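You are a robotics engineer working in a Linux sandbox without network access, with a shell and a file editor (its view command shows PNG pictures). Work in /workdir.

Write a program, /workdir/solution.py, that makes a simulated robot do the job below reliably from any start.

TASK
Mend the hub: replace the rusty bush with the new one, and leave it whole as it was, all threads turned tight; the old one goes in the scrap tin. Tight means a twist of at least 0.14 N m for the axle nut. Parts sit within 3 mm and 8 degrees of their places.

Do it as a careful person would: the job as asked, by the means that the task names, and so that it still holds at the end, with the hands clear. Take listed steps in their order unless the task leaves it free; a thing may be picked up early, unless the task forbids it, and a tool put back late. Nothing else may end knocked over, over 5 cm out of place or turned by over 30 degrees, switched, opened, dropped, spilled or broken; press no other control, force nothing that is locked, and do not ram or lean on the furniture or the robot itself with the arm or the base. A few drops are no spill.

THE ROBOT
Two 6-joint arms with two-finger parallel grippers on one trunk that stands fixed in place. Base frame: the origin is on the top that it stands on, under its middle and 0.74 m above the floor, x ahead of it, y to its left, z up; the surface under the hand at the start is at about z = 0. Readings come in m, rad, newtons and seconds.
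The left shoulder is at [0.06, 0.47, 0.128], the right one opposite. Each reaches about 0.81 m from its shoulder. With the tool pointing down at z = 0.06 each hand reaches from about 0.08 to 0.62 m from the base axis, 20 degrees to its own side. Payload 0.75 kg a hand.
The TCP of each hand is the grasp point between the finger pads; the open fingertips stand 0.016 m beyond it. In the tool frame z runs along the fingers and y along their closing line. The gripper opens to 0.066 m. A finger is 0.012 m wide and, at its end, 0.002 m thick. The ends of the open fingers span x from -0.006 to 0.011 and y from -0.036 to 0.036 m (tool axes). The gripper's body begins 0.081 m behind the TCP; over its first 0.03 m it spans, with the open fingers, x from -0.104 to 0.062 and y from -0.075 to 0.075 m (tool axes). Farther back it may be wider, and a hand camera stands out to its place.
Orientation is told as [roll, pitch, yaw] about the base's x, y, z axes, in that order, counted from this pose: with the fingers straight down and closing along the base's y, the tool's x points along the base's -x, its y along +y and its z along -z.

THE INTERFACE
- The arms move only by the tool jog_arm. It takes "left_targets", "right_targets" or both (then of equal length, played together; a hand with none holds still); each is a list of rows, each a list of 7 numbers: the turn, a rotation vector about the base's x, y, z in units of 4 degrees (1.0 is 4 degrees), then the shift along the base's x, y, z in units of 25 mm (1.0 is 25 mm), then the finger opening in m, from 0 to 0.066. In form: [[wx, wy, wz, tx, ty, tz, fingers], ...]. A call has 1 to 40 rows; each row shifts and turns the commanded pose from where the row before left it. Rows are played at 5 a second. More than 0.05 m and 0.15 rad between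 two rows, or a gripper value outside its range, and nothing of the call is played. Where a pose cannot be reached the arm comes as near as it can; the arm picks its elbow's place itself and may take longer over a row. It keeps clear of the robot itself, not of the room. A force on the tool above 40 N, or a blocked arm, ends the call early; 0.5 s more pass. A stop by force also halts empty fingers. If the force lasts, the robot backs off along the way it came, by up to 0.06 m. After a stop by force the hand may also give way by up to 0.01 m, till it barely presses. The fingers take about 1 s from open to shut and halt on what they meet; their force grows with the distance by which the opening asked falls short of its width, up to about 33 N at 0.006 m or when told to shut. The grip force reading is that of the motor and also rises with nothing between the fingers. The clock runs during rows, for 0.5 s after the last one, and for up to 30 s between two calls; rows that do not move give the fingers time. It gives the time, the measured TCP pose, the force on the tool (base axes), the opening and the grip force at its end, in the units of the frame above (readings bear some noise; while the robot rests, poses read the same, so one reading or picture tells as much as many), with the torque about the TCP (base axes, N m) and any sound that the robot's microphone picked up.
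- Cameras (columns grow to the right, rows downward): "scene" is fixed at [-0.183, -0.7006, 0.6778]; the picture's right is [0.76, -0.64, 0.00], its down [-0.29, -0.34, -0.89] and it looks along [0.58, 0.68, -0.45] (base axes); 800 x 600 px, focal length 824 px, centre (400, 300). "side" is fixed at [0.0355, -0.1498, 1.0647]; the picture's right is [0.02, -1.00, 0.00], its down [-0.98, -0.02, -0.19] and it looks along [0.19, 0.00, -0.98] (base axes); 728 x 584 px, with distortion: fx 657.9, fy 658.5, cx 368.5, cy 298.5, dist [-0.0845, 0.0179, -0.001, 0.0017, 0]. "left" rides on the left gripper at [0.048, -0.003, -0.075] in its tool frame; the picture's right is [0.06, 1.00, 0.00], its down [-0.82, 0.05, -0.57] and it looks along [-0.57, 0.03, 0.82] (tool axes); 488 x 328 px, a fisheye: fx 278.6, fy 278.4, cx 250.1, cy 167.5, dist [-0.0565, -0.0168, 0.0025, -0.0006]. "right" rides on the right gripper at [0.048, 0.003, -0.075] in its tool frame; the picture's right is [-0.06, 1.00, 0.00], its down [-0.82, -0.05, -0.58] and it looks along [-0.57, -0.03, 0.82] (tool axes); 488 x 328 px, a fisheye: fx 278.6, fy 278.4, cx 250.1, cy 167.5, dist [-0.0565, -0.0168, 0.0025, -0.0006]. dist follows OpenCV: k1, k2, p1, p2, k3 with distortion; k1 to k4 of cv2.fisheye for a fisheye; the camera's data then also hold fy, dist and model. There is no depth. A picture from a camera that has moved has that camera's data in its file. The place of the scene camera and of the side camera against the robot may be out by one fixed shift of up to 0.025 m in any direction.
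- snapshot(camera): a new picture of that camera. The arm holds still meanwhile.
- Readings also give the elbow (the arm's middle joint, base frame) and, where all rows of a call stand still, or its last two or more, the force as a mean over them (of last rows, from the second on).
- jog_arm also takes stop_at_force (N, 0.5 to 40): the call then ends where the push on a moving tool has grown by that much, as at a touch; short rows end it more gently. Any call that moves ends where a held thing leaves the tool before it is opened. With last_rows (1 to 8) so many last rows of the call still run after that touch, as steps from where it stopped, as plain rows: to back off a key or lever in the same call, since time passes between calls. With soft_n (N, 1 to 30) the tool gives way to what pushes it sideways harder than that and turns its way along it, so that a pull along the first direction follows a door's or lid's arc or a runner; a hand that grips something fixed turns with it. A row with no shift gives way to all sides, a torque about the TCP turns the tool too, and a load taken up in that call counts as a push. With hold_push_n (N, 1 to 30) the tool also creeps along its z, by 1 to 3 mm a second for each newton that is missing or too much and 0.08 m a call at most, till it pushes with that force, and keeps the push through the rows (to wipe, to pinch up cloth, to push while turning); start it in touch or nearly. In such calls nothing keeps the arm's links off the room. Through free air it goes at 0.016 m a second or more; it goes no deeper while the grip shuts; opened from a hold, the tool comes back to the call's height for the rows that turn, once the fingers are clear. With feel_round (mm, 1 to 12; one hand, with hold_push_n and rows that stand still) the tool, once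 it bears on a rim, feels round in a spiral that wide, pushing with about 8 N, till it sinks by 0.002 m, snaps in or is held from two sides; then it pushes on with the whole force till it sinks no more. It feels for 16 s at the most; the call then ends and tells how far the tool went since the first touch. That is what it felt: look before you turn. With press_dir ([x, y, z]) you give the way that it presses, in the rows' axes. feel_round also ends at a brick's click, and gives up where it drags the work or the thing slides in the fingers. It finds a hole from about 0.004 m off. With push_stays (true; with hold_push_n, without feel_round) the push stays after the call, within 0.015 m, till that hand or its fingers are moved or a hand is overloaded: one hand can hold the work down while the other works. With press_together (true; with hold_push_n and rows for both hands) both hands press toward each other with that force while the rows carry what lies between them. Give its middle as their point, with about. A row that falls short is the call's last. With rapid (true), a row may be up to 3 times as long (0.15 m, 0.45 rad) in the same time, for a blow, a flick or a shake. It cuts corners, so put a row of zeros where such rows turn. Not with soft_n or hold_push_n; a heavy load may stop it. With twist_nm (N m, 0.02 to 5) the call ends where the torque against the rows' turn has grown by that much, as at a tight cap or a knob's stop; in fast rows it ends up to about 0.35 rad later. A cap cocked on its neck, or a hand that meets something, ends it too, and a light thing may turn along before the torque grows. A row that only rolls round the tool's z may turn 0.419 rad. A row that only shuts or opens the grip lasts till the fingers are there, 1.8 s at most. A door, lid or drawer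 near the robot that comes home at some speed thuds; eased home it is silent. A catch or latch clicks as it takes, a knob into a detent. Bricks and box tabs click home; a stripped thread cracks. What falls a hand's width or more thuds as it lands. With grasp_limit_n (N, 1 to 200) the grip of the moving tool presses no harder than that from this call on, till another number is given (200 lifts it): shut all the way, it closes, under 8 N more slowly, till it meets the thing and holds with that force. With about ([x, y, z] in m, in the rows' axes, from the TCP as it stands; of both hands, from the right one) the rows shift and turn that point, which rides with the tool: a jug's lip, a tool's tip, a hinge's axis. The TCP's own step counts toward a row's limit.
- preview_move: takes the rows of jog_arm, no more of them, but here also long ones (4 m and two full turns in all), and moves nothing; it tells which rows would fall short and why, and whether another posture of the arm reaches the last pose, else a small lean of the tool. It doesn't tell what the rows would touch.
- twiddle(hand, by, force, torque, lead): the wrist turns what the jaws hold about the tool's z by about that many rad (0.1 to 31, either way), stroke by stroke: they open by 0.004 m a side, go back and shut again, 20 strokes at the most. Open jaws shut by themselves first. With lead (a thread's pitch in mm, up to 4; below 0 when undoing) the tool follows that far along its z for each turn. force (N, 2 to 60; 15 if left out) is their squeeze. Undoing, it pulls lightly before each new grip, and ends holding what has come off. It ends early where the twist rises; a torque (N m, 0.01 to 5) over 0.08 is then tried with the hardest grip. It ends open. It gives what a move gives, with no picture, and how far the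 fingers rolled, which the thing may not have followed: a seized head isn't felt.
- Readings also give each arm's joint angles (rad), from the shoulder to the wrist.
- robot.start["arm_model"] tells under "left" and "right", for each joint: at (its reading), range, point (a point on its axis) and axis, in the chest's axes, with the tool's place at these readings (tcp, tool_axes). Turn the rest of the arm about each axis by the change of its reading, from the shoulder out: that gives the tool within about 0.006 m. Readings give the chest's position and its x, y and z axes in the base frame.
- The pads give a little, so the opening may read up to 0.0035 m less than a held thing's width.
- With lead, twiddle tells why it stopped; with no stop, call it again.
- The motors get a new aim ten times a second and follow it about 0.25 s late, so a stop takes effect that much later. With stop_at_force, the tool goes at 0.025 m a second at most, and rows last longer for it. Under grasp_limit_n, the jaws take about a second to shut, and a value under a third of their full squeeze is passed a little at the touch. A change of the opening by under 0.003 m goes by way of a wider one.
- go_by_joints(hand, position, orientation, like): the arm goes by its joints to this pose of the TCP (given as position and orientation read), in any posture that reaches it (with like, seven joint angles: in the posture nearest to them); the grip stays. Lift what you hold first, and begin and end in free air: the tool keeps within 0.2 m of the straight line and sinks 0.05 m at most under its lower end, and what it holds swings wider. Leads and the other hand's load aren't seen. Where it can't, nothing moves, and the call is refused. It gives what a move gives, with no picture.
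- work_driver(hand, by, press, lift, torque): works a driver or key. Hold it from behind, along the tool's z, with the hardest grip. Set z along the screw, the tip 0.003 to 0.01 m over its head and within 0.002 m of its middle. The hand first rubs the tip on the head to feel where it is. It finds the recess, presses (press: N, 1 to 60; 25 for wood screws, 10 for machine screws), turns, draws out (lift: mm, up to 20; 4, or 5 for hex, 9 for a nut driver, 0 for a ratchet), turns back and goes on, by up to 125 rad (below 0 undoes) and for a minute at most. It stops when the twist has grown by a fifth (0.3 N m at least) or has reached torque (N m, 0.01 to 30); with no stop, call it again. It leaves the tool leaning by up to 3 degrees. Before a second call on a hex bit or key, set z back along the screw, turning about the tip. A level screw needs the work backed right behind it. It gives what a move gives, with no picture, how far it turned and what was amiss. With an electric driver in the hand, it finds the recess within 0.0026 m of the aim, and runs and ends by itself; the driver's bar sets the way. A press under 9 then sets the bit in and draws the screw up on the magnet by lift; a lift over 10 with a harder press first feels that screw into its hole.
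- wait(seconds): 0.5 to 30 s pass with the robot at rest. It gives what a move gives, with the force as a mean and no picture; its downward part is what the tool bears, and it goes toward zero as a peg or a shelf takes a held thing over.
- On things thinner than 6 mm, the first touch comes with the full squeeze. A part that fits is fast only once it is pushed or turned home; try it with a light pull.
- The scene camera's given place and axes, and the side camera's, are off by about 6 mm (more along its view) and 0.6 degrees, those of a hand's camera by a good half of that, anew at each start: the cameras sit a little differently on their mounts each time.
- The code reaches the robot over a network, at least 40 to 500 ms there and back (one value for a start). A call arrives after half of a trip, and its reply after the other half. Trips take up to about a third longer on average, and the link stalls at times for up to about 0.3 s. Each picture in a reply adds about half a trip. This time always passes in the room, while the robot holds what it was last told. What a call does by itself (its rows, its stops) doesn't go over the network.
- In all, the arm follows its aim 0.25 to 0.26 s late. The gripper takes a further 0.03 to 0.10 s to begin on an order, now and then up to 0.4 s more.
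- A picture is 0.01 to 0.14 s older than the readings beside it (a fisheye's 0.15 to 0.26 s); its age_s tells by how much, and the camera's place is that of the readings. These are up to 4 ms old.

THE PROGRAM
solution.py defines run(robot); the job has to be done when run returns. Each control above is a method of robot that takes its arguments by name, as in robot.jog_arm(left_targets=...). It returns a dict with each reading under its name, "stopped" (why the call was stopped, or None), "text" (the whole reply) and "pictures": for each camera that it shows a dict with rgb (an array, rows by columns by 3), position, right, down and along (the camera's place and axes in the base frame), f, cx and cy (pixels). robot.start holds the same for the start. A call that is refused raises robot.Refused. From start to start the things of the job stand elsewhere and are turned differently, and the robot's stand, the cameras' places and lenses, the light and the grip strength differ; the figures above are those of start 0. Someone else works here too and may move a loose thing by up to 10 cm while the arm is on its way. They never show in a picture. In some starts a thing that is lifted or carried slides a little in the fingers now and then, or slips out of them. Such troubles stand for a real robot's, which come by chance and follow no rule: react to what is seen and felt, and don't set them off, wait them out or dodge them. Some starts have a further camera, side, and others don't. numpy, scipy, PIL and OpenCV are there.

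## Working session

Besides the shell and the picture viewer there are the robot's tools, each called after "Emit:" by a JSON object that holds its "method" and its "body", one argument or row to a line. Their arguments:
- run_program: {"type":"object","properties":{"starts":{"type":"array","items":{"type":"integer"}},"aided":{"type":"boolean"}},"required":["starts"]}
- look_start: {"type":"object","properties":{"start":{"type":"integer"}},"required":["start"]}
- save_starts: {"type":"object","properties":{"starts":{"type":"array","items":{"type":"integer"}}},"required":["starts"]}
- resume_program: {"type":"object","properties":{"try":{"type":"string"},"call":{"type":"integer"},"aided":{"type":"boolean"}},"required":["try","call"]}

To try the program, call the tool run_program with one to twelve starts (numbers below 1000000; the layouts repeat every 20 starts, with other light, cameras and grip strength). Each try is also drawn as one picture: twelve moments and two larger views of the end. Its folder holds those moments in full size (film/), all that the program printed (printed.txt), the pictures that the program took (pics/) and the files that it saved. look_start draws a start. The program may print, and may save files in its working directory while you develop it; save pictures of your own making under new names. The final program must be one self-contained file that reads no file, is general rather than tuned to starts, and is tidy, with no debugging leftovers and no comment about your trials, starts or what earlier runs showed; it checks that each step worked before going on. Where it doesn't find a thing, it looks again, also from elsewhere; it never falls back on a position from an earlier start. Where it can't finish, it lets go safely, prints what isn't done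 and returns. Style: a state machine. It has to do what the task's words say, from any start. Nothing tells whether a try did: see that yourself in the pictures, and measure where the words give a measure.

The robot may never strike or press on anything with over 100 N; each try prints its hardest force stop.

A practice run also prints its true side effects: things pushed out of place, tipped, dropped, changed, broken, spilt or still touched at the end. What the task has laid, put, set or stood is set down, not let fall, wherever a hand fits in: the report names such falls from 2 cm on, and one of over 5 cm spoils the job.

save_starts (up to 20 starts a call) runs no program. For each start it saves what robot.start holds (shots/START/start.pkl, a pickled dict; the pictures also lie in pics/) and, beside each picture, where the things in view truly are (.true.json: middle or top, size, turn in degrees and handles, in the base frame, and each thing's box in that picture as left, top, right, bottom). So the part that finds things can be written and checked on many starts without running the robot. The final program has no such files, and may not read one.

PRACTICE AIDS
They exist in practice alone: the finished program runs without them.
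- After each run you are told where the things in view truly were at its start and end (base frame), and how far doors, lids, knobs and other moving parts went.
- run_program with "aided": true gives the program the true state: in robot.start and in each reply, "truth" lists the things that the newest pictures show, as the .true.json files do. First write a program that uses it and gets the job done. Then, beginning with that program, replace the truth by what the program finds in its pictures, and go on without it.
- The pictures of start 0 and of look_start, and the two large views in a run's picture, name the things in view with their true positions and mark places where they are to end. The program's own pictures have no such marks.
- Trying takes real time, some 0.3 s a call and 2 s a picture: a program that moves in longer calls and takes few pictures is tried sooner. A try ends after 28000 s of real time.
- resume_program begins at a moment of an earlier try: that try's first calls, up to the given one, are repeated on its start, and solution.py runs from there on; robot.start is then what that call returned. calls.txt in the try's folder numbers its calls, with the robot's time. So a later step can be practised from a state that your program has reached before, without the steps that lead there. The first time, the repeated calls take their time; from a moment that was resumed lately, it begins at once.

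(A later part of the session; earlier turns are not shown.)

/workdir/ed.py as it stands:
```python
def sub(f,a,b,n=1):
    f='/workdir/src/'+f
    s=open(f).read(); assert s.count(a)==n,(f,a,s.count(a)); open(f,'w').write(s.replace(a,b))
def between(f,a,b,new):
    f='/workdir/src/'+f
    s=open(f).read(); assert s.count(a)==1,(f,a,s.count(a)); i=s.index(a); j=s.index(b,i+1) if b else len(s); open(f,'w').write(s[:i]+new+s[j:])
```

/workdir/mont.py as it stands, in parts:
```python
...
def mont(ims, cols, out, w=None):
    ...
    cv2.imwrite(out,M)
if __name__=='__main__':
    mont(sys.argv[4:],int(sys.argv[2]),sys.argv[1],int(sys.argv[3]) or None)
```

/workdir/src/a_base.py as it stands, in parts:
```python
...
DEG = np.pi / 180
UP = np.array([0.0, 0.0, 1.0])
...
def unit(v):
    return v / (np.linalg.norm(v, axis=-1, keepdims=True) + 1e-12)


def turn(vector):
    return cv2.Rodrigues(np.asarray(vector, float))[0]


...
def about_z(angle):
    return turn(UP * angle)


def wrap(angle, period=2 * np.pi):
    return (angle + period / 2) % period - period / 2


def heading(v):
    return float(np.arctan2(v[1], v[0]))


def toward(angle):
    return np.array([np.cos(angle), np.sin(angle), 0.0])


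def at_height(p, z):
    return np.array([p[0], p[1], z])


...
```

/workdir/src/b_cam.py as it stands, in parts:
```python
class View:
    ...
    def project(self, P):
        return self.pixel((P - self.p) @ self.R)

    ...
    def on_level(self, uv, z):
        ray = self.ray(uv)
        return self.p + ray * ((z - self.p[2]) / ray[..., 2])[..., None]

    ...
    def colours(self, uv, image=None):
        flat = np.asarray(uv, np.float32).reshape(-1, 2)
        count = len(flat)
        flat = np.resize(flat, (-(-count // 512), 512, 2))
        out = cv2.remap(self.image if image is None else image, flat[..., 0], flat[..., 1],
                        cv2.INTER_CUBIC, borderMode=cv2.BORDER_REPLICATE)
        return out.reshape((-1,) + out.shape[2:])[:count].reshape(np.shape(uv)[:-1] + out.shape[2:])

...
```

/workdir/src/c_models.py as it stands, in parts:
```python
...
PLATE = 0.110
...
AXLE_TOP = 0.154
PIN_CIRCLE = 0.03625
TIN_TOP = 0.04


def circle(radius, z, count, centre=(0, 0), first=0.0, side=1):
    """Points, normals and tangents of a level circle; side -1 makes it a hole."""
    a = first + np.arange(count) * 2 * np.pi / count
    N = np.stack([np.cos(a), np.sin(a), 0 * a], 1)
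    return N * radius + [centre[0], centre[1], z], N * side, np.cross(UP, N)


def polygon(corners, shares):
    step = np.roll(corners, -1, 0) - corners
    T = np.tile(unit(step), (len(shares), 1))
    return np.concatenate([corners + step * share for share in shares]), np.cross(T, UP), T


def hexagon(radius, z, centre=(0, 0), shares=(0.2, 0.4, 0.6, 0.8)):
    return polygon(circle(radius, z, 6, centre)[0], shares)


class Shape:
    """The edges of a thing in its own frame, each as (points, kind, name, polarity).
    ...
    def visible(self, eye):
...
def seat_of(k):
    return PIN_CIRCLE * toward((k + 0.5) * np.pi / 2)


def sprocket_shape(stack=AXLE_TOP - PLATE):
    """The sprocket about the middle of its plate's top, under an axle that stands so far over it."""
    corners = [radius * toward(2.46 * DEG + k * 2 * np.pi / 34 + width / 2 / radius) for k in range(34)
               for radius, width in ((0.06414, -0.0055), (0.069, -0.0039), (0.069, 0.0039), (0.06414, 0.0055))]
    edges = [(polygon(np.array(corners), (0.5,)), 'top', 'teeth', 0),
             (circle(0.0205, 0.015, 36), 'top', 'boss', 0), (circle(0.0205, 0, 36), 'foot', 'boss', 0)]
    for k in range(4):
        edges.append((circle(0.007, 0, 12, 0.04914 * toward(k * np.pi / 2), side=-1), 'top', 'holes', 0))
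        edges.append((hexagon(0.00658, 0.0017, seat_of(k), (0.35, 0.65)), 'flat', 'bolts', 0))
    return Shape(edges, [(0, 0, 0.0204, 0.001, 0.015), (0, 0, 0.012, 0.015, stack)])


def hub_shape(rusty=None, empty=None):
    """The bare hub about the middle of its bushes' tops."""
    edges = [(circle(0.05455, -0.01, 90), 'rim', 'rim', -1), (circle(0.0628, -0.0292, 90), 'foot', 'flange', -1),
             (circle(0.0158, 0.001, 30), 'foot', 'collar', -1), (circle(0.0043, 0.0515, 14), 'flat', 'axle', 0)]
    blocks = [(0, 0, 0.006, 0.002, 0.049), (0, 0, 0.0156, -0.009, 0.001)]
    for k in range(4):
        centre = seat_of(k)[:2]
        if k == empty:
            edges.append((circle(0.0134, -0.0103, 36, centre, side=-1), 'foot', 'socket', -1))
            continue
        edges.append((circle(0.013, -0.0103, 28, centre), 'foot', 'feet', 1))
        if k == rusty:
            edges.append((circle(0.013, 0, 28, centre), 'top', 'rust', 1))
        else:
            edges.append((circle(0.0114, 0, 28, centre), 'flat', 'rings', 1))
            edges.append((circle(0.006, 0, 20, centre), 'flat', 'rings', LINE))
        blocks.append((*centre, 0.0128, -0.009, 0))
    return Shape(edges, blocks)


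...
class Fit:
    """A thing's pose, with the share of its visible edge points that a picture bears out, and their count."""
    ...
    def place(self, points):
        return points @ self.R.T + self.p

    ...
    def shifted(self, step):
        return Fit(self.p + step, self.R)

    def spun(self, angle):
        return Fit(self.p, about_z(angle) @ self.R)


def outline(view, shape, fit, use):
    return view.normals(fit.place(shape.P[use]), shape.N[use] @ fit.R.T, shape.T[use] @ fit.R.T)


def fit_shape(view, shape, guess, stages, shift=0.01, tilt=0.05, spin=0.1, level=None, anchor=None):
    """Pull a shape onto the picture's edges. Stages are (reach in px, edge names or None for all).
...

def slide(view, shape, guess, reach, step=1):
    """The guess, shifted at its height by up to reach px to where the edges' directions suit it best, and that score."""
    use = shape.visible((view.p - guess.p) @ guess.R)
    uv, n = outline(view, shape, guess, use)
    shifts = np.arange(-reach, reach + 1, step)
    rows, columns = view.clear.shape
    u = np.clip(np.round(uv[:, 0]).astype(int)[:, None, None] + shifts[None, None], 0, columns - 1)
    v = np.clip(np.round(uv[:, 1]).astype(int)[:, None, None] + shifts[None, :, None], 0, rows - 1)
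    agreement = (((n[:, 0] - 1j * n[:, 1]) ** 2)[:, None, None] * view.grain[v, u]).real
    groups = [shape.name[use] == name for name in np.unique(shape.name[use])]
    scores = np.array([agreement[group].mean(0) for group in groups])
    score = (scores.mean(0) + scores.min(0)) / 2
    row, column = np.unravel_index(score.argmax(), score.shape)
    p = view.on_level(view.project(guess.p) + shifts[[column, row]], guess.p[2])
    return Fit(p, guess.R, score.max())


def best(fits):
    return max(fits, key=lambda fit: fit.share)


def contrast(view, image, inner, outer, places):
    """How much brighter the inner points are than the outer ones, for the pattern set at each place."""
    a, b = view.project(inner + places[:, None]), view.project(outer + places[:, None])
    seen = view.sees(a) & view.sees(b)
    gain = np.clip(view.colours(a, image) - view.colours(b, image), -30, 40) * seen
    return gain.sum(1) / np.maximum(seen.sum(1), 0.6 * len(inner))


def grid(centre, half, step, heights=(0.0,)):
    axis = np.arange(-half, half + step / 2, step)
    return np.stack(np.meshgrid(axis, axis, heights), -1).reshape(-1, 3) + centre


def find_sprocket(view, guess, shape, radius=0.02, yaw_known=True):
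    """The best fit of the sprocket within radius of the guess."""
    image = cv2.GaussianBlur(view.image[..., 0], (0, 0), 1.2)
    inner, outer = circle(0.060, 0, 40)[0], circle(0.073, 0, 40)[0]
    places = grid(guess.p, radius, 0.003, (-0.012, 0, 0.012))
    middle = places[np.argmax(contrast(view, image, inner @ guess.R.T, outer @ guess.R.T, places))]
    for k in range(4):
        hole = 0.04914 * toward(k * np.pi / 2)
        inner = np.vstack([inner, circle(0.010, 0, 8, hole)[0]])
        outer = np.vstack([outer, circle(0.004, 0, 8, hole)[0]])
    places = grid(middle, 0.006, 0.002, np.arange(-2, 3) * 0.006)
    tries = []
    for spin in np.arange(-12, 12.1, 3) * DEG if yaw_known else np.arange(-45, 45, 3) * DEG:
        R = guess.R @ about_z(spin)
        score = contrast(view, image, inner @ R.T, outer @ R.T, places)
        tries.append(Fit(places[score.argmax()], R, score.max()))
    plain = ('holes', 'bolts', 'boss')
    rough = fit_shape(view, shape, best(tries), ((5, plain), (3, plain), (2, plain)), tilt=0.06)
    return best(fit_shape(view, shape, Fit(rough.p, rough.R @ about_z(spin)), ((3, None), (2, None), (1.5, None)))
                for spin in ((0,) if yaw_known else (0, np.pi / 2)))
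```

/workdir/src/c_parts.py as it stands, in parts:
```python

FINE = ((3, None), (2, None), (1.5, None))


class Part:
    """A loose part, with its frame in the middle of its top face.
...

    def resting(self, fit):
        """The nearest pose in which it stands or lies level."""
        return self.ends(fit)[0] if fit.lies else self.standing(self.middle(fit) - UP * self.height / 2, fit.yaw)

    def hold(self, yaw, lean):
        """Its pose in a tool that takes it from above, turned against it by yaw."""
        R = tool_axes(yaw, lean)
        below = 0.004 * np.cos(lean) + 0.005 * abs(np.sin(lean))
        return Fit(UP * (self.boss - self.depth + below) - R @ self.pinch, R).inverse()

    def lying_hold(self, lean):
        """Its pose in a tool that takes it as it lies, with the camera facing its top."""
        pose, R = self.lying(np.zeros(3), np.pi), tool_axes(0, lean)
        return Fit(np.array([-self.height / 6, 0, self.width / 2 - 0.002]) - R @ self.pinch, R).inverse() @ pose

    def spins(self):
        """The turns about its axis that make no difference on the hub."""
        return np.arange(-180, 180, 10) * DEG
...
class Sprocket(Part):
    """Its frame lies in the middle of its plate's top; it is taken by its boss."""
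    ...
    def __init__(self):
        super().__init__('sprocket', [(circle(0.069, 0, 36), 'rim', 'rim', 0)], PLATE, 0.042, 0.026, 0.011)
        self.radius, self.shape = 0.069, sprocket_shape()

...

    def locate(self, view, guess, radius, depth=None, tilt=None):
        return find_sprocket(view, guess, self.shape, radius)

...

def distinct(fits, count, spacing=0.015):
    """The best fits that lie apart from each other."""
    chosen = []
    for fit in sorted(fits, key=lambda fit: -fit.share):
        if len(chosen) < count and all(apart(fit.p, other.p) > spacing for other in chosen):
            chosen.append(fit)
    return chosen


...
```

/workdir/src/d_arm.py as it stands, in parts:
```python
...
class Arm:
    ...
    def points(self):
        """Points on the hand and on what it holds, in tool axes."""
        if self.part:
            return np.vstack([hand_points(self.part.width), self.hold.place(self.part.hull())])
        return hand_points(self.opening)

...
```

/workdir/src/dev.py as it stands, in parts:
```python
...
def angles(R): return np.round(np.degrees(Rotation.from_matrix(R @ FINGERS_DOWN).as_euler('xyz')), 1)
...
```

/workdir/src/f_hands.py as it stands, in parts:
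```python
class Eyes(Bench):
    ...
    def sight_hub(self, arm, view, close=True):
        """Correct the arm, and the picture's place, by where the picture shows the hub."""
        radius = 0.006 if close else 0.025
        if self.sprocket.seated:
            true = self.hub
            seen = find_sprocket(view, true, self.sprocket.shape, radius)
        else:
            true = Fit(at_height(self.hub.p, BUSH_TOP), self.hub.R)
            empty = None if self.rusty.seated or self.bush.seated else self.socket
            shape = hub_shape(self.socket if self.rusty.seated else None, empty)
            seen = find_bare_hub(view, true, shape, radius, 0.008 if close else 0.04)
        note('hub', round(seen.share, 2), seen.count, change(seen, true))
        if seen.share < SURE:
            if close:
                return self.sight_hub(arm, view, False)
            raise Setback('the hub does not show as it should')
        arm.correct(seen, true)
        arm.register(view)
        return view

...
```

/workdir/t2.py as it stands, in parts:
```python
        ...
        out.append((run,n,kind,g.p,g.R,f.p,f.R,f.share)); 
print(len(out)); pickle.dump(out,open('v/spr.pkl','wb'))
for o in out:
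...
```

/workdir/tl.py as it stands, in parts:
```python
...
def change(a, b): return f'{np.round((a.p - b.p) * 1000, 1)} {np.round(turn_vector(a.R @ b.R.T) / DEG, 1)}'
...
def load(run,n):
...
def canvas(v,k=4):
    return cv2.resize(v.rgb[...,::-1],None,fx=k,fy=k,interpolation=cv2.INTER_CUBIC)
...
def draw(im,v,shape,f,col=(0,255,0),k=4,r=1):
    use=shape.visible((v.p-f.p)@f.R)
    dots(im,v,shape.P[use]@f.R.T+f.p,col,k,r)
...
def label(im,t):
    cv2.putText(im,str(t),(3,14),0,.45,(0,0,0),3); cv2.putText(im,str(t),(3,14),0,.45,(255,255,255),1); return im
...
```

```bash
cd /workdir; cat > x_t.py <<'E'
from tl import *
def agreement(view, shape, fits, blur):
    use = shape.visible((view.p - fits[0].p) @ fits[0].R)
    R = np.array([fit.R.T for fit in fits])
    P = shape.P[use] @ R + np.array([fit.p for fit in fits])[:, None]
    uv = view.project(P)
    t = unit(view.project(P + shape.T[use] @ R * 1e-4) - uv)
    grain = view.colours(uv, cv2.GaussianBlur(view.grain[..., None].view(np.float32), (0, 0), blur))
    suits = ((t[..., 1] + 1j * t[..., 0]) ** 2 * (grain[..., 0] + 1j * grain[..., 1])).real
    score = np.mean([suits[:, shape.name[use] == name].mean(1) for name in np.unique(shape.name[use])], 0)
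    for fit, s in zip(fits, score): fit.share = s
    return sorted(fits, key=lambda f: -f.share)
S=Sprocket()
BOSS=Shape([(circle(0.0205,0.015,48),'rim','boss',0)])
BOSS2=Shape([(circle(0.0205,0.015,48),'rim','boss',0),(circle(0.0063,0.015,24),'flat','bore',0)])
P,N,T=circle(0.0665,0,100)
ROUND=Shape([((P,T,N),'flat','flanks',0),(circle(0.069,0,100),'top','tips',0),(circle(0.06414,0,100),'top','roots',0),(circle(0.0205,0.015,36),'rim','boss',0),(circle(0.0205,0,36),'foot','foot',0)])
def new(view, guess, radius, boss=BOSS, verbose=False, keep=4):
    top = guess.place(UP*0.015); sight = top - view.p
    reach = int(radius / np.linalg.norm(sight) * view.focal[0]) + 1
    f = best(slide(view, boss, guess.shifted(sight*d), reach, 1+reach//25) for d in np.arange(-0.12,0.13,0.03))
    top = f.place(UP*0.015); sight = top - view.p
    tilts=[turn(v)@guess.R for v in grid(np.zeros(3),18*DEG,2*DEG) if np.linalg.norm(v)<19*DEG]
    fits=agreement(view,ROUND,[Fit(top+sight*d-R[:,2]*0.015,R) for R in tilts for d in np.arange(-0.06,0.061,0.015)],2)
    ch=[]
    for a in fits:
        if len(ch)<keep and all(np.linalg.norm(a.R[:,2]-b.R[:,2])>3*DEG for b in ch): ch.append(a)
    rough=[agreement(view,S.shape,[Fit(a.p,a.R@about_z(s)) for s in np.arange(-45,45,1.5)*DEG],2)[0] for a in ch]
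    plain=('holes','bolts','boss')
    r=best(fit_shape(view,S.shape,a,((5,plain),(3,plain),(2,plain)),tilt=0.06) for a in rough)
    out=best(fit_shape(view,S.shape,Fit(r.p,r.R@about_z(s)),FINE) for s in (0,np.pi/2))
    if verbose: print('   boss',round(f.share,2),change(f.shifted(f.R[:,2]*.015),out.shifted(out.R[:,2]*.015)),[(round(a.share,2),change(a,out)) for a in ch[:2]])
    return out
if __name__=='__main__':
    rng=np.random.default_rng(0); t0=time.time(); res=[]
    for run,n,kind,gp,gR,fp,fR,share in pickle.load(open('v/spr.pkl','rb')):
        v=load(run,n)
        if share>0.8:
            tv=rng.normal(size=3)*[1,1,0]; tv=unit(tv)*rng.uniform(0,12)*DEG
            g=Fit(fp+rng.uniform(-1,1,3)*0.006,turn(tv)@fR@about_z(rng.uniform(-1,1)))
        else: g=Fit(gp,gR)
        a=new(v,g,0.02,BOSS); b=new(v,g,0.02,BOSS2) if kind!='seat' else a
        res.append((a.share,b.share))
        if min(a.share,b.share)<0.75 or share<0.8: print(run,n,kind,round(share,2),round(a.share,2),round(b.share,2),np.round(b.p*1000,1),round(b.tilt/DEG,1))
    print(np.mean(np.array(res)>0.7,0),time.time()-t0)
E
python3 x_t.py
```

```text
028_start13 12 seat 0.95 0.21 0.21 [329.3  43.7 115.5] 11.5
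029_start10 33 seat 0.93 0.39 0.39 [378.2   8.3  98.8] 9.1
029_start10 37 hand 0.91 0.91 0.41 [375.2   1.2 185.8] 11.9
029_start10 62 hand 0.94 0.34 0.95 [ 321.8 -302.2   53.5] 0.4
029_start10 65 hand 0.93 0.31 0.92 [377.    1.5 185.9] 0.5
029_start10 84 seat 0.96 0.46 0.46 [379.5   0.6 108.1] 9.4
029_start14 3 seat 0.82 0.27 0.27 [322.9 -75.2 101.6] 20.4
029_start14 18 seat 0.94 0.26 0.26 [319.2 -62.  110.5] 23.0
029_start14 44 hand 0.25 0.86 0.86 [ 366.9 -390.8   55.4] 0.2
029_start14 73 hand 0.26 0.81 0.81 [ 366.7 -391.8   56.3] 0.8
029_start14 77 hand 0.24 0.88 0.88 [ 326.6 -195.3   71.5] 8.5
029_start14 78 hand 0.17 0.88 0.47 [313.8 -66.4 191.8] 14.7
029_start14 80 hand 0.38 0.88 0.35 [ 193.4 -179.8  242.2] 14.0
029_start14 81 hand 0.3 0.86 0.86 [ 263.  -429.1  240.5] 1.0
029_start14 82 bench 0.33 0.9 0.9 [197.8 -41.7  33.5] 18.5
029_start14 83 bench 0.34 0.92 0.92 [198.8 -41.6  33.9] 18.8
029_start14 87 bench 0.56 0.94 0.94 [198.2 -41.9  33.4] 18.5
029_start14 89 bench 0.21 0.24 0.9 [197.5 -41.9  32.2] 18.6
029_start14 90 bench 0.35 0.9 0.9 [198.2 -41.8  33.9] 18.8
029_start14 96 bench 0.29 0.92 0.92 [197.8 -42.3  33.8] 18.8
029_start14 98 bench 0.2 0.22 0.92 [197.8 -42.3  32. ] 18.4
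029_start14 99 bench 0.34 0.92 0.92 [198.  -41.9  33.5] 18.4
029_start14 100 bench 0.36 0.92 0.92 [198.9 -42.4  33.9] 18.5
029_start14 105 bench 0.43 0.94 0.94 [198.1 -42.3  33.7] 18.6
029_start14 107 bench 0.19 0.27 0.91 [197.8 -42.5  31.8] 18.5
029_start14 108 bench 0.29 0.92 0.93 [198.3 -42.3  33.3] 18.5
029_start14 109 bench 0.33 0.95 0.95 [198.7 -42.7  34. ] 18.5
029_start14 110 bench 0.31 0.94 0.94 [198.2 -42.5  33.3] 18.4
029_start14 112 bench 0.21 0.23 0.91 [197.9 -43.   31.8] 18.2
029_start8 12 seat 0.81 0.27 0.27 [357.6 -99.4 107.2] 13.1
029_start8 15 seat 0.84 0.28 0.28 [ 358.9 -102.3  105.6] 14.5
029_start8 24 seat 0.94 0.29 0.29 [367.5 -91.8 104.6] 30.3
[0.8333 0.869 ] 44.71733045578003
```

```bash
cd /workdir; cat > t3.py <<'E'
from x_t import *
rng=np.random.default_rng(0); ims=[]
for run,n,kind,gp,gR,fp,fR,share in pickle.load(open('v/spr.pkl','rb')):
    v=load(run,n)
    if share>0.8:
        tv=rng.normal(size=3)*[1,1,0]; tv=unit(tv)*rng.uniform(0,12)*DEG
        g=Fit(fp+rng.uniform(-1,1,3)*0.006,turn(tv)@fR@about_z(rng.uniform(-1,1)))
    else: g=Fit(gp,gR)
    if (run[-2:],n) not in (('13',12),('10',33),('10',37),('10',62),('10',84),('14',3),('14',78),('14',89),('t8',24)): continue
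    ref=Fit(fp,fR) if share>0.8 else best(new(v,g,0.02,b) for b in (BOSS,BOSS2))
    im=canvas(v,1)
    for boss,col in ((BOSS,(0,255,0)),(BOSS2,(0,0,255))):
        top = g.place(UP*0.015); sight = top - v.p
        reach = int(0.02 / np.linalg.norm(sight) * v.focal[0]) + 1
        f = best(slide(v, boss, g.shifted(sight*d), reach, 1+reach//25) for d in np.arange(-0.12,0.13,0.03))
        print(run,n,round(f.share,2),change(f.shifted(f.R[:,2]*.015),ref.shifted(ref.R[:,2]*.015)), 'ref score', round(agreement(v,ROUND,[ref],2)[0].share,2))
        draw(im,v,boss,f,col,1)
    ims.append(label(im,n))
mont(ims,3,'v/a.png')
E
python3 t3.py
```

```text
028_start13 12 0.61 [-1.2 -1.   2.2] [ 0.5 10.7 54. ] ref score 0.25
028_start13 12 0.27 [4.  3.2 8.9] [ 0.5 10.7 54. ] ref score 0.25
029_start10 33 0.55 [  5.9   9.8 -14.9] [ 8.6  5.1 17.4] ref score 0.29
029_start10 33 0.42 [ 2.8  5.7 -5.3] [ 8.6  5.1 17.4] ref score 0.29
029_start10 37 0.47 [-6.1 -4.9  7.8] [-3.6  0.8  1.2] ref score 0.25
029_start10 37 0.55 [-5.9 -7.5  9.5] [-3.6  0.8  1.2] ref score 0.25
029_start10 62 0.47 [ 4.7  4.7 -2.1] [-8.3  2.6 -3.2] ref score 0.26
029_start10 62 0.5 [-4.4 -2.2  5.9] [-8.3  2.6 -3.2] ref score 0.26
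029_start10 84 0.52 [-1.3  1.5  0.9] [  7.5  -6.  -47.2] ref score 0.25
029_start10 84 0.32 [0.1 6.3 0.9] [  7.5  -6.  -47.2] ref score 0.25
029_start14 3 0.49 [-5.3 12.2 -3.1] [  0.3  -8.5 -46.3] ref score 0.27
029_start14 3 0.36 [  1.7  -6.4 -10.4] [  0.3  -8.5 -46.3] ref score 0.27
029_start14 78 0.65 [-0.9 -2.5  6. ] [-8.3  1.5  0.2] ref score 0.33
029_start14 78 0.63 [-2.  -4.8  8.5] [-8.3  1.5  0.2] ref score 0.33
029_start14 89 0.78 [ 4.  -1.4 -0.5] [ 4.  18.2 -0.1] ref score 0.36
029_start14 89 0.49 [-5.4  2.6 -6.8] [ 4.  18.2 -0.1] ref score 0.36
029_start8 24 0.89 [ 0.3  0.2 -3.4] [  3.4 -11.2   1.7] ref score 0.35
029_start8 24 0.4 [ 12.2   5.5 -16.5] [  3.4 -11.2   1.7] ref score 0.35
```

View /workdir/v/a.png

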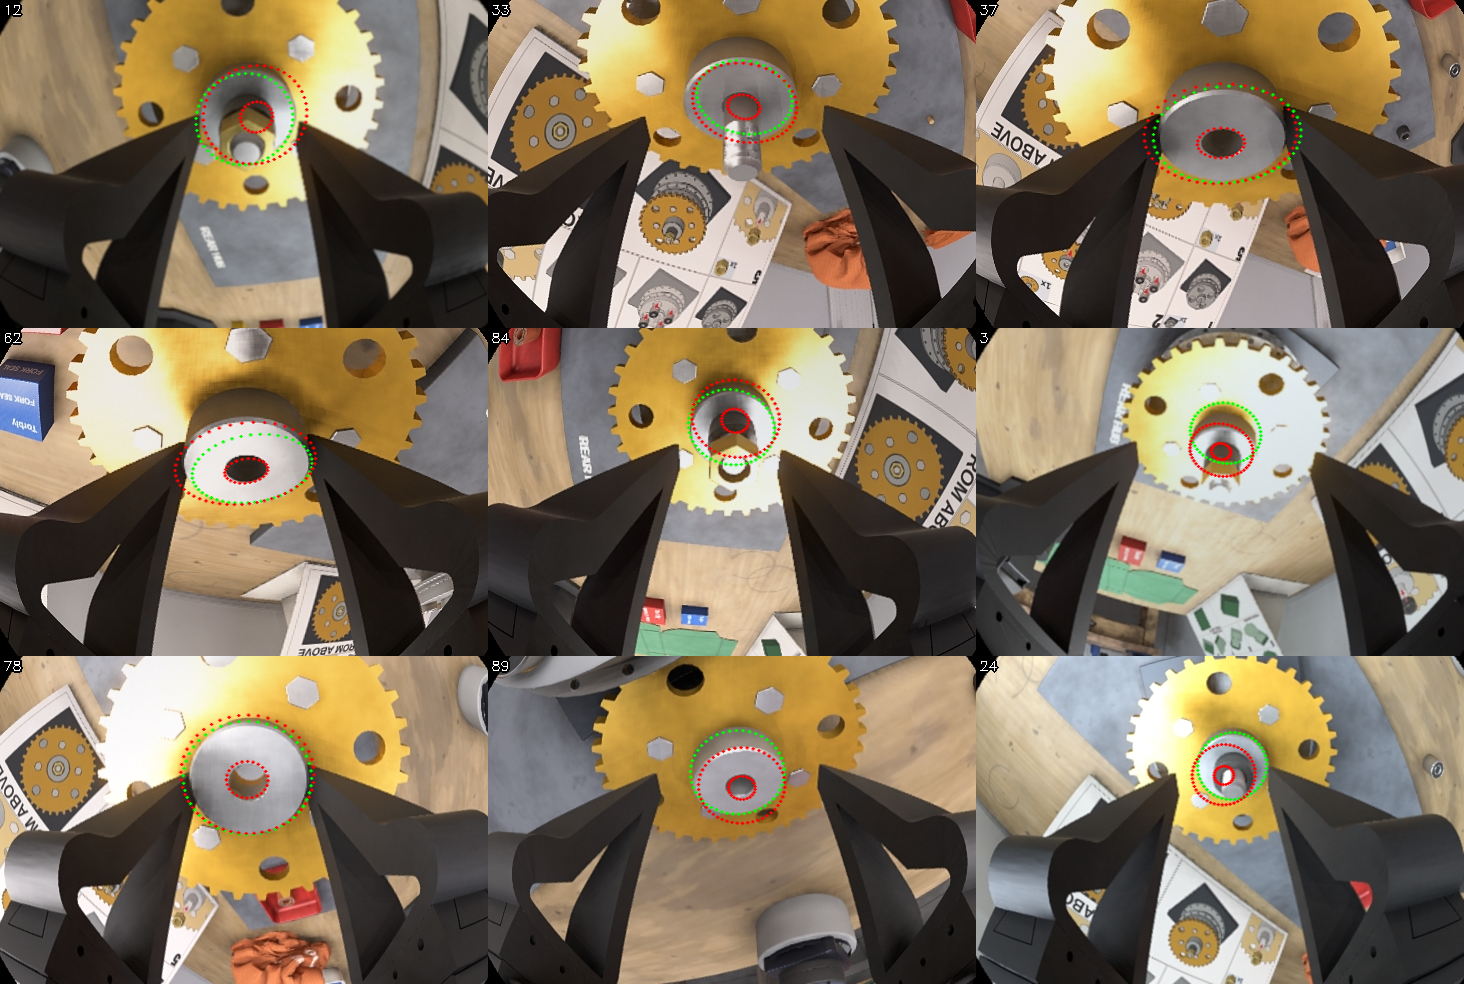

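```bash
cd /workdir; cat > t3.py <<'E'
from tl import *
def gold(image):
    r,g,b=np.moveaxis(cv2.GaussianBlur(image,(0,0),1),-1,0)
    return np.maximum(np.clip((0.52-b/(r+1))/0.12,0,1)*np.clip((g/(r+1)-0.56)/0.06,0,1),np.clip((r-238)/10,0,1))
ims=[]
for run,n in (('028_start13',12),('029_start10',33),('029_start10',62),('029_start14',3),('029_start14',44),('029_start14',89),('029_start8',24),('029_start7',1),('029_start14',78),('029_start10',38),('029_start10',0),('029_start8',0)):
    v=load(run,n); g=gold(v.image)
    ims.append(np.hstack([v.rgb[...,::-1],np.dstack([(g*255*v.clear+60*~v.clear).astype(np.uint8)]*3)]))
mont(ims,2,'v/a.png',740)
E
python3 t3.py
```

```text
(no output)
```

View /workdir/v/a.png

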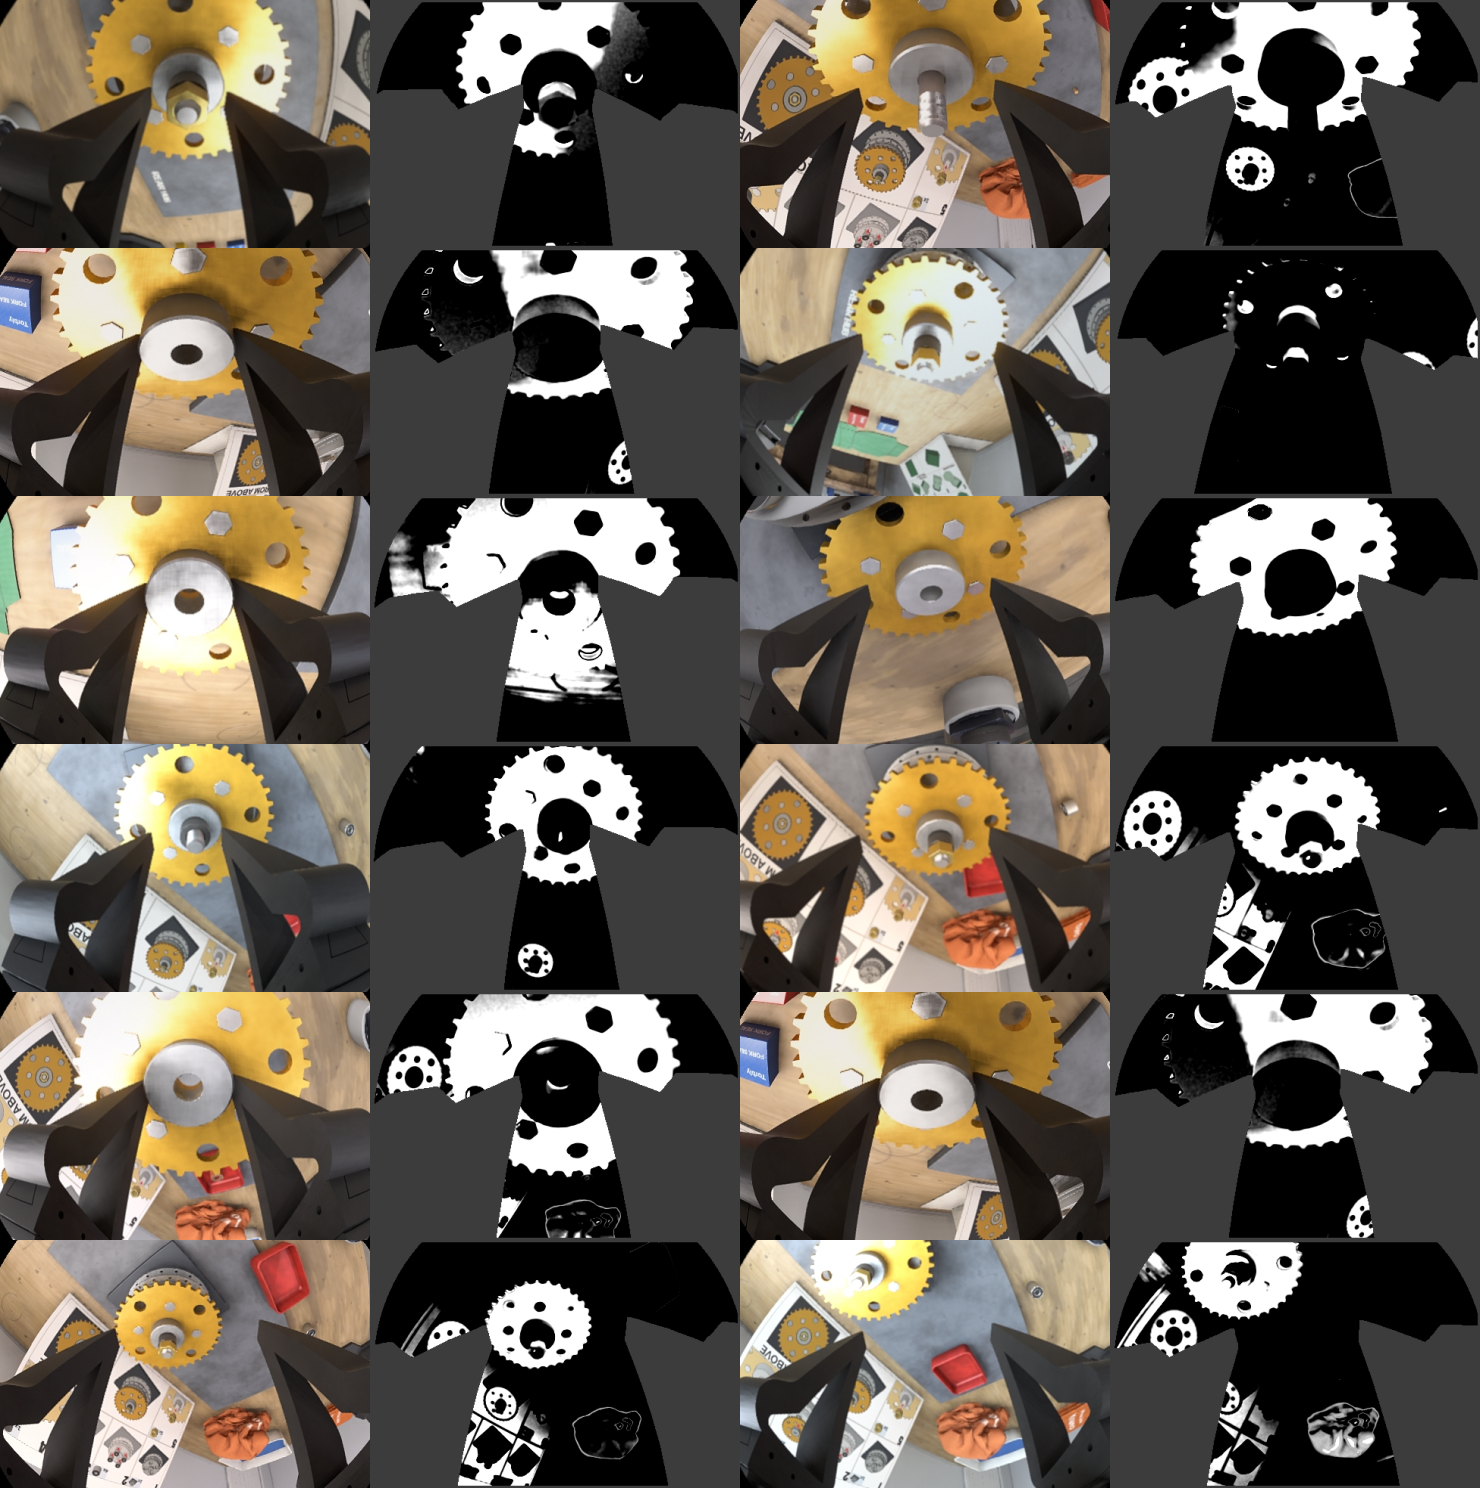

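```bash
cd /workdir; cat > x_t.py <<'E'
from tl import *
def agreement(view, shape, p, R, blur):
    use = shape.visible((view.p - p[0]) @ R[0])
    P = shape.P[use] @ R.transpose(0,2,1) + p[:, None]
    uv = view.project(P)
    t = unit(view.project(P + shape.T[use] @ R.transpose(0,2,1) * 1e-4) - uv)
    grain = view.colours(uv, cv2.GaussianBlur(view.grain[..., None].view(np.float32), (0, 0), blur))
    suits = ((t[..., 1] + 1j * t[..., 0]) ** 2 * (grain[..., 0] + 1j * grain[..., 1])).real
    return np.mean([suits[:, shape.name[use] == name].mean(1) for name in np.unique(shape.name[use])], 0)
S=Sprocket()
P,N,T=circle(0.0665,0,60)
ROUND=Shape([((P,T,N),'flat','flanks',0),(circle(0.069,0,60),'top','tips',0),(circle(0.06414,0,60),'top','roots',0),(circle(0.0205,0.015,24),'rim','boss',0)])
def new(view, guess, radius, N=1500, rounds=((4,1),(3,.3),(2.5,.15),(2,.08)), elite=30):
    rng=np.random.default_rng(0)
    sight=guess.p-view.p; d=np.linalg.norm(sight)
    axes=np.array([view.R[:,0],unit(np.cross(sight,view.R[:,0])),unit(sight)])
    spread=np.array([radius,radius,0.015,20*DEG,20*DEG])
    busy=np.abs(view.grain)
    x=np.zeros((1,5)); px=view.focal[0]/d*1e-3/2
    def poses(x): return guess.p+x[:,:3]@axes, guess.R@Rotation.from_rotvec(np.c_[x[:,3:],np.zeros(len(x))]).as_matrix()
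    for k,(blur,scale) in enumerate(rounds):
        x=np.vstack([x,x[rng.integers(len(x),size=N)]+rng.uniform(-1,1,(N,5))*spread*scale])
        p,R=poses(x)
        b=cv2.GaussianBlur(busy,(0,0),blur*px)
        ring=lambda r: view.colours(view.project(circle(r,0,50)[0]@R.transpose(0,2,1)+p[:,None]),b).mean(1)
        score=ring(0.0665)-ring(0.059)
        if k>0: score=score+agreement(view,ROUND,p,R,blur*px)
        x=x[np.argsort(-score)[:elite]]
    p,R=poses(x); ch=[]
    for a in map(Fit,p,R):
        if len(ch)<3 and all(np.linalg.norm(a.R[:,2]-b.R[:,2])>2*DEG for b in ch): ch.append(a)
    spins=np.array([about_z(s) for s in np.arange(-45,45,1.5)*DEG])
    rough=[Fit(a.p,a.R@spins[agreement(view,S.shape,np.tile(a.p,(60,1)),a.R@spins,2).argmax()]) for a in ch]
    plain=('holes','bolts','boss')
    r=best(fit_shape(view,S.shape,a,((5,plain),(3,plain),(2,plain)),tilt=0.06) for a in rough)
    out=best(fit_shape(view,S.shape,Fit(r.p,r.R@about_z(s)),FINE) for s in (0,np.pi/2))
    out.rough=rough[0]
    return out
def test(fn):
    rng=np.random.default_rng(0); t0=time.time(); res=[]
    for run,n,kind,gp,gR,fp,fR,share in pickle.load(open('v/spr.pkl','rb')):
        v=load(run,n)
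        if share>0.8:
            tv=rng.normal(size=3)*[1,1,0]; tv=unit(tv)*rng.uniform(0,12)*DEG
            g=Fit(fp+rng.uniform(-1,1,3)*0.008,turn(tv)@fR@about_z(rng.uniform(-1,1)))
        else: g=Fit(gp,gR)
        a=fn(v,g,0.02)
        res.append(a.share)
        if a.share<0.7: print(run,n,kind,round(share,2),round(a.share,2),change(a.rough,Fit(fp,fR)))
    print(np.mean(np.array(res)>0.7,0),time.time()-t0)
if __name__=='__main__': test(new)
E
python3 x_t.py
```

```text
1.0 29.941648244857788
```

```bash
cd /workdir; cat > e.py <<'E'
from ed import *
between('c_models.py','def slide(','def best(','''def slide(view, shape, guess, reach, step=1):
    """The guess, shifted at its height by up to reach px to where the edges' directions suit it best, and that score."""
    use = shape.visible((view.p - guess.p) @ guess.R)
    if not use.any():
        return Fit(guess.p, guess.R)
    uv, n = outline(view, shape, guess, use)
    shifts = np.arange(-reach, reach + 1, step)
    rows, columns = view.clear.shape
    u = np.clip(np.round(uv[:, 0]).astype(int)[:, None, None] + shifts[None, None], 0, columns - 1)
    v = np.clip(np.round(uv[:, 1]).astype(int)[:, None, None] + shifts[None, :, None], 0, rows - 1)
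    suits = (((n[:, 0] - 1j * n[:, 1]) ** 2)[:, None, None] * view.grain[v, u]).real
    scores = np.array([suits[shape.name[use] == name].mean(0) for name in np.unique(shape.name[use])])
    score = (scores.mean(0) + scores.min(0)) / 2
    row, column = np.unravel_index(score.argmax(), score.shape)
    p = view.on_level(view.project(guess.p) + shifts[[column, row]], guess.p[2])
    return Fit(p, guess.R, score.max())


def agreement(view, shape, places, axes, blur):
    """How well the edges' directions, spread by blur px, suit the shape at each of many like poses."""
    use = shape.visible((view.p - places[0]) @ axes[0])
    P, T = (points[use] @ axes.transpose(0, 2, 1) for points in (shape.P, shape.T))
    uv = view.project(P + places[:, None])
    t = unit(view.project(P + places[:, None] + T * 1e-4) - uv)
    grain = view.colours(uv, cv2.GaussianBlur(view.grain[..., None].view(np.float32), (0, 0), blur))
    suits = ((t[..., 1] + 1j * t[..., 0]) ** 2 * (grain[..., 0] + 1j * grain[..., 1])).real
    return sum(suits[:, shape.name[use] == name].mean(1) for name in np.unique(shape.name[use])) / 4


''')
between('c_models.py','def contrast(','def grid(','')
between('c_models.py','def find_sprocket(',None,'''def toothed(view, places, axes, blur):
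    """How much busier the picture is on the ring of teeth than just inside it, for a sprocket at each of many poses."""
    busy = cv2.GaussianBlur(np.abs(view.grain), (0, 0), blur)
    teeth, plate = (view.colours(view.project(circle(radius, 0, 50)[0] @ axes.transpose(0, 2, 1) + places[:, None]), busy)
                    for radius in (0.0665, 0.059))
    return (teeth - plate).mean(1)


def find_sprocket(view, guess, radius, tilt, spin):
    """The best fit of the sprocket within radius of the guess, and tilted and spun from it by up to these angles."""
    sight = guess.p - view.p
    across = np.array([view.R[:, 0], unit(np.cross(sight, view.R[:, 0])), unit(sight)])
    pixels = view.focal[0] / np.linalg.norm(sight)
    random, x = np.random.default_rng(0), np.zeros((1, 6))
    for blur, scale in ((0.002, 1), (0.0015, 0.3), (0.00125, 0.15), (0.001, 0.08)):
        steps = random.uniform(-scale, scale, (1500, 6)) * [radius, radius, 0.015, tilt, tilt, 0]
        x = np.vstack([x, random.choice(x, len(steps)) + steps])
        places, axes = guess.p + x[:, :3] @ across, guess.R @ Rotation.from_rotvec(x[:, 3:]).as_matrix()
        score = toothed(view, places, axes, blur * pixels)
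        if scale < 1:
            score += agreement(view, SPINNING_SPROCKET, places, axes, blur * pixels)
        order = np.argsort(-score)[:30]
        x = x[order]
    spins = np.array([about_z(angle) for angle in np.arange(-spin, spin, 1.5 * DEG)])
    rough = [guess]
    for k in order[::10]:
        score = agreement(view, SPROCKET, np.tile(places[k], (len(spins), 1)), axes[k] @ spins, 2)
        rough.append(Fit(places[k], axes[k] @ spins[score.argmax()]))
    plain = ('holes', 'bolts', 'boss')
    fit = best(fit_shape(view, SPROCKET, fit, ((5, plain), (3, plain), (2, plain)), tilt=0.06) for fit in rough)
    quarters = (0, np.pi / 2) if spin >= np.pi / 4 else (0,)
    return best(fit_shape(view, SPROCKET, Fit(fit.p, fit.R @ about_z(angle)), FINE) for angle in quarters)
''')
between('c_models.py','def sprocket_shape(','def hub_shape(','''def sprocket_shape():
    """The sprocket about the middle of its plate's top, without what the axle and its parts may hide."""
    corners = [radius * toward(2.46 * DEG + k * 2 * np.pi / 34 + width / 2 / radius) for k in range(34)
               for radius, width in ((0.06414, -0.0055), (0.069, -0.0039), (0.069, 0.0039), (0.06414, 0.0055))]
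    edges = [(polygon(np.array(corners), (0.5,)), 'top', 'teeth', 0),
             (circle(0.0205, 0.015, 36), 'top', 'boss', 0), (circle(0.0205, 0, 36), 'foot', 'boss', 0)]
    for k in range(4):
        edges.append((circle(0.007, 0, 12, 0.04914 * toward(k * np.pi / 2), side=-1), 'top', 'holes', 0))
        edges.append((hexagon(0.00658, 0.0017, seat_of(k), (0.35, 0.65)), 'flat', 'bolts', 0))
    return Shape(edges, [(0, 0, 0.0204, 0.001, 0.015), (0, 0, 0.012, 0.015, AXLE_TOP - PLATE)])


def spinning_sprocket_shape():
    """Those of its edges that do not depend on how it is spun."""
    P, N, T = circle(0.0665, 0, 60)
    return Shape([((P, T, N), 'flat', 'flanks', 0), (circle(0.069, 0, 60), 'top', 'tips', 0),
                  (circle(0.06414, 0, 60), 'top', 'roots', 0), (circle(0.0205, 0.015, 24), 'rim', 'boss', 0)])


SPROCKET, SPINNING_SPROCKET = sprocket_shape(), spinning_sprocket_shape()


''')
sub('c_models.py','TIN_TOP = 0.04\n','TIN_TOP = 0.04\nFINE = ((3, None), (2, None), (1.5, None))\n')
sub('c_parts.py','\n\nFINE = ((3, None), (2, None), (1.5, None))\n','')
between('c_parts.py','    def locate(self, view, guess, radius, depth=None, tilt=None):','def distinct(','''    def resting(self, fit):
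        return fit if fit.tilt > 2.5 * DEG else super().resting(fit)

    def locate(self, view, guess, radius, depth=None, tilt=None):
        return find_sprocket(view, guess, radius, 20 * DEG, 45 * DEG)

    def in_hand(self, view, tool, hold):
        return find_sprocket(view, tool @ hold, 0.008, 20 * DEG, 15 * DEG)

    def scan(self, view, level, centre, radius, count=3):
        places = grid(at_height(centre, level + self.height), radius, 0.005)
        score = toothed(view, places, np.eye(3)[None], 2.5)
        rough = distinct([Fit(places[k], np.eye(3), score[k]) for k in np.argsort(-score)[:400]], count, 0.04)
        return [self.locate(view, fit, 0.015) for fit in rough], []


''')
sub('c_parts.py',"self.radius, self.shape = 0.069, sprocket_shape()","self.radius = 0.069")
sub('f_hands.py',"seen = find_sprocket(view, true, self.sprocket.shape, radius)","seen = find_sprocket(view, true, radius, (2 if close else 6) * DEG, 12 * DEG)")
E
python3 e.py; cat > t3.py <<'E'
from tl import *
S=Sprocket()
for seed in (1,2):
    rng=np.random.default_rng(seed); t0=time.time(); res=[]
    for run,n,kind,gp,gR,fp,fR,share in pickle.load(open('v/spr.pkl','rb')):
        v=load(run,n)
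        if share>0.8:
            tv=rng.normal(size=3)*[1,1,0]; tv=unit(tv)*rng.uniform(0,20)*DEG
            g=Fit(fp+rng.uniform(-1,1,3)*[0.012,0.012,0.008],turn(tv)@fR@about_z(rng.uniform(-1,1)))
        else: g=Fit(gp,gR)
        a=S.locate(v,g,0.02); res.append(a.share)
        if a.share<0.7 or share>0.8 and abs(wrap(a.yaw-heading(fR[:,0]),np.pi))>0.03: print(run,n,kind,round(share,2),round(a.share,2),change(a,Fit(fp,fR)))
    print(np.mean(np.array(res)>0.7,0),time.time()-t0)
for run in ('029_start7','029_start8','029_start10','029_start14'):
    v=load(run,0); p=np.array([0.34,0,PLATE]); print([(np.round(f.p,3),round(f.share,2)) for f in S.scan(v,PLATE-S.height,p,0.16)[0]])
for n,c in ((83,(.19,-.03)),(84,(.18,-.14)),(85,(.36,-.14)),(86,(.18,0)),(93,(.36,-.14)),(94,(.18,-.28))):
    v=load('029_start14',n); print(n,[(np.round(f.p,3),round(f.share,2)) for f in S.scan(v,0.006,np.r_[c,0],0.17)[0]])
E
python3 t3.py
```

```text
1.0 25.337164163589478
1.0 29.738935947418213
[(array([0.366, 0.024, 0.1  ]), 0.94), (array([0.484, 0.12 , 0.111]), 0.32), (array([ 0.486, -0.002,  0.108]), 0.38)]
[(array([ 0.358, -0.098,  0.113]), 0.8), (array([ 0.477, -0.061,  0.122]), 0.46), (array([ 0.303, -0.004,  0.109]), 0.23)]
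[(array([ 0.38 , -0.002,  0.108]), 0.96), (array([ 0.502, -0.03 ,  0.097]), 0.47), (array([0.298, 0.095, 0.119]), 0.3)]
[(array([ 0.316, -0.063,  0.114]), 0.92), (array([ 0.514, -0.081,  0.1  ]), 0.43), (array([0.34 , 0.02 , 0.125]), 0.24)]
83 [(array([ 0.199, -0.042,  0.034]), 0.92), (array([ 0.351, -0.057,  0.03 ]), 0.39), (array([ 0.135, -0.001,  0.044]), 0.44)]
84 [(array([ 0.242, -0.187,  0.048]), 0.32), (array([ 0.262, -0.11 ,  0.032]), 0.39), (array([ 0.119, -0.227,  0.045]), 0.18)]
85 [(array([ 0.317, -0.033,  0.039]), 0.75), (array([ 0.386, -0.087,  0.032]), 0.19), (array([ 0.277, -0.213,  0.052]), 0.29)]
86 [(array([ 0.197, -0.042,  0.034]), 0.91), (array([ 0.349, -0.064,  0.044]), 0.4), (array([0.262, 0.056, 0.033]), 0.24)]
93 [(array([ 0.333, -0.035,  0.052]), 0.44), (array([ 0.285, -0.045,  0.029]), 0.42), (array([0.307, 0.015, 0.032]), 0.5)]
94 [(array([ 0.266, -0.199,  0.015]), 0.22), (array([ 0.13 , -0.19 ,  0.038]), 0.37), (array([ 0.289, -0.356,  0.038]), 0.25)]
```

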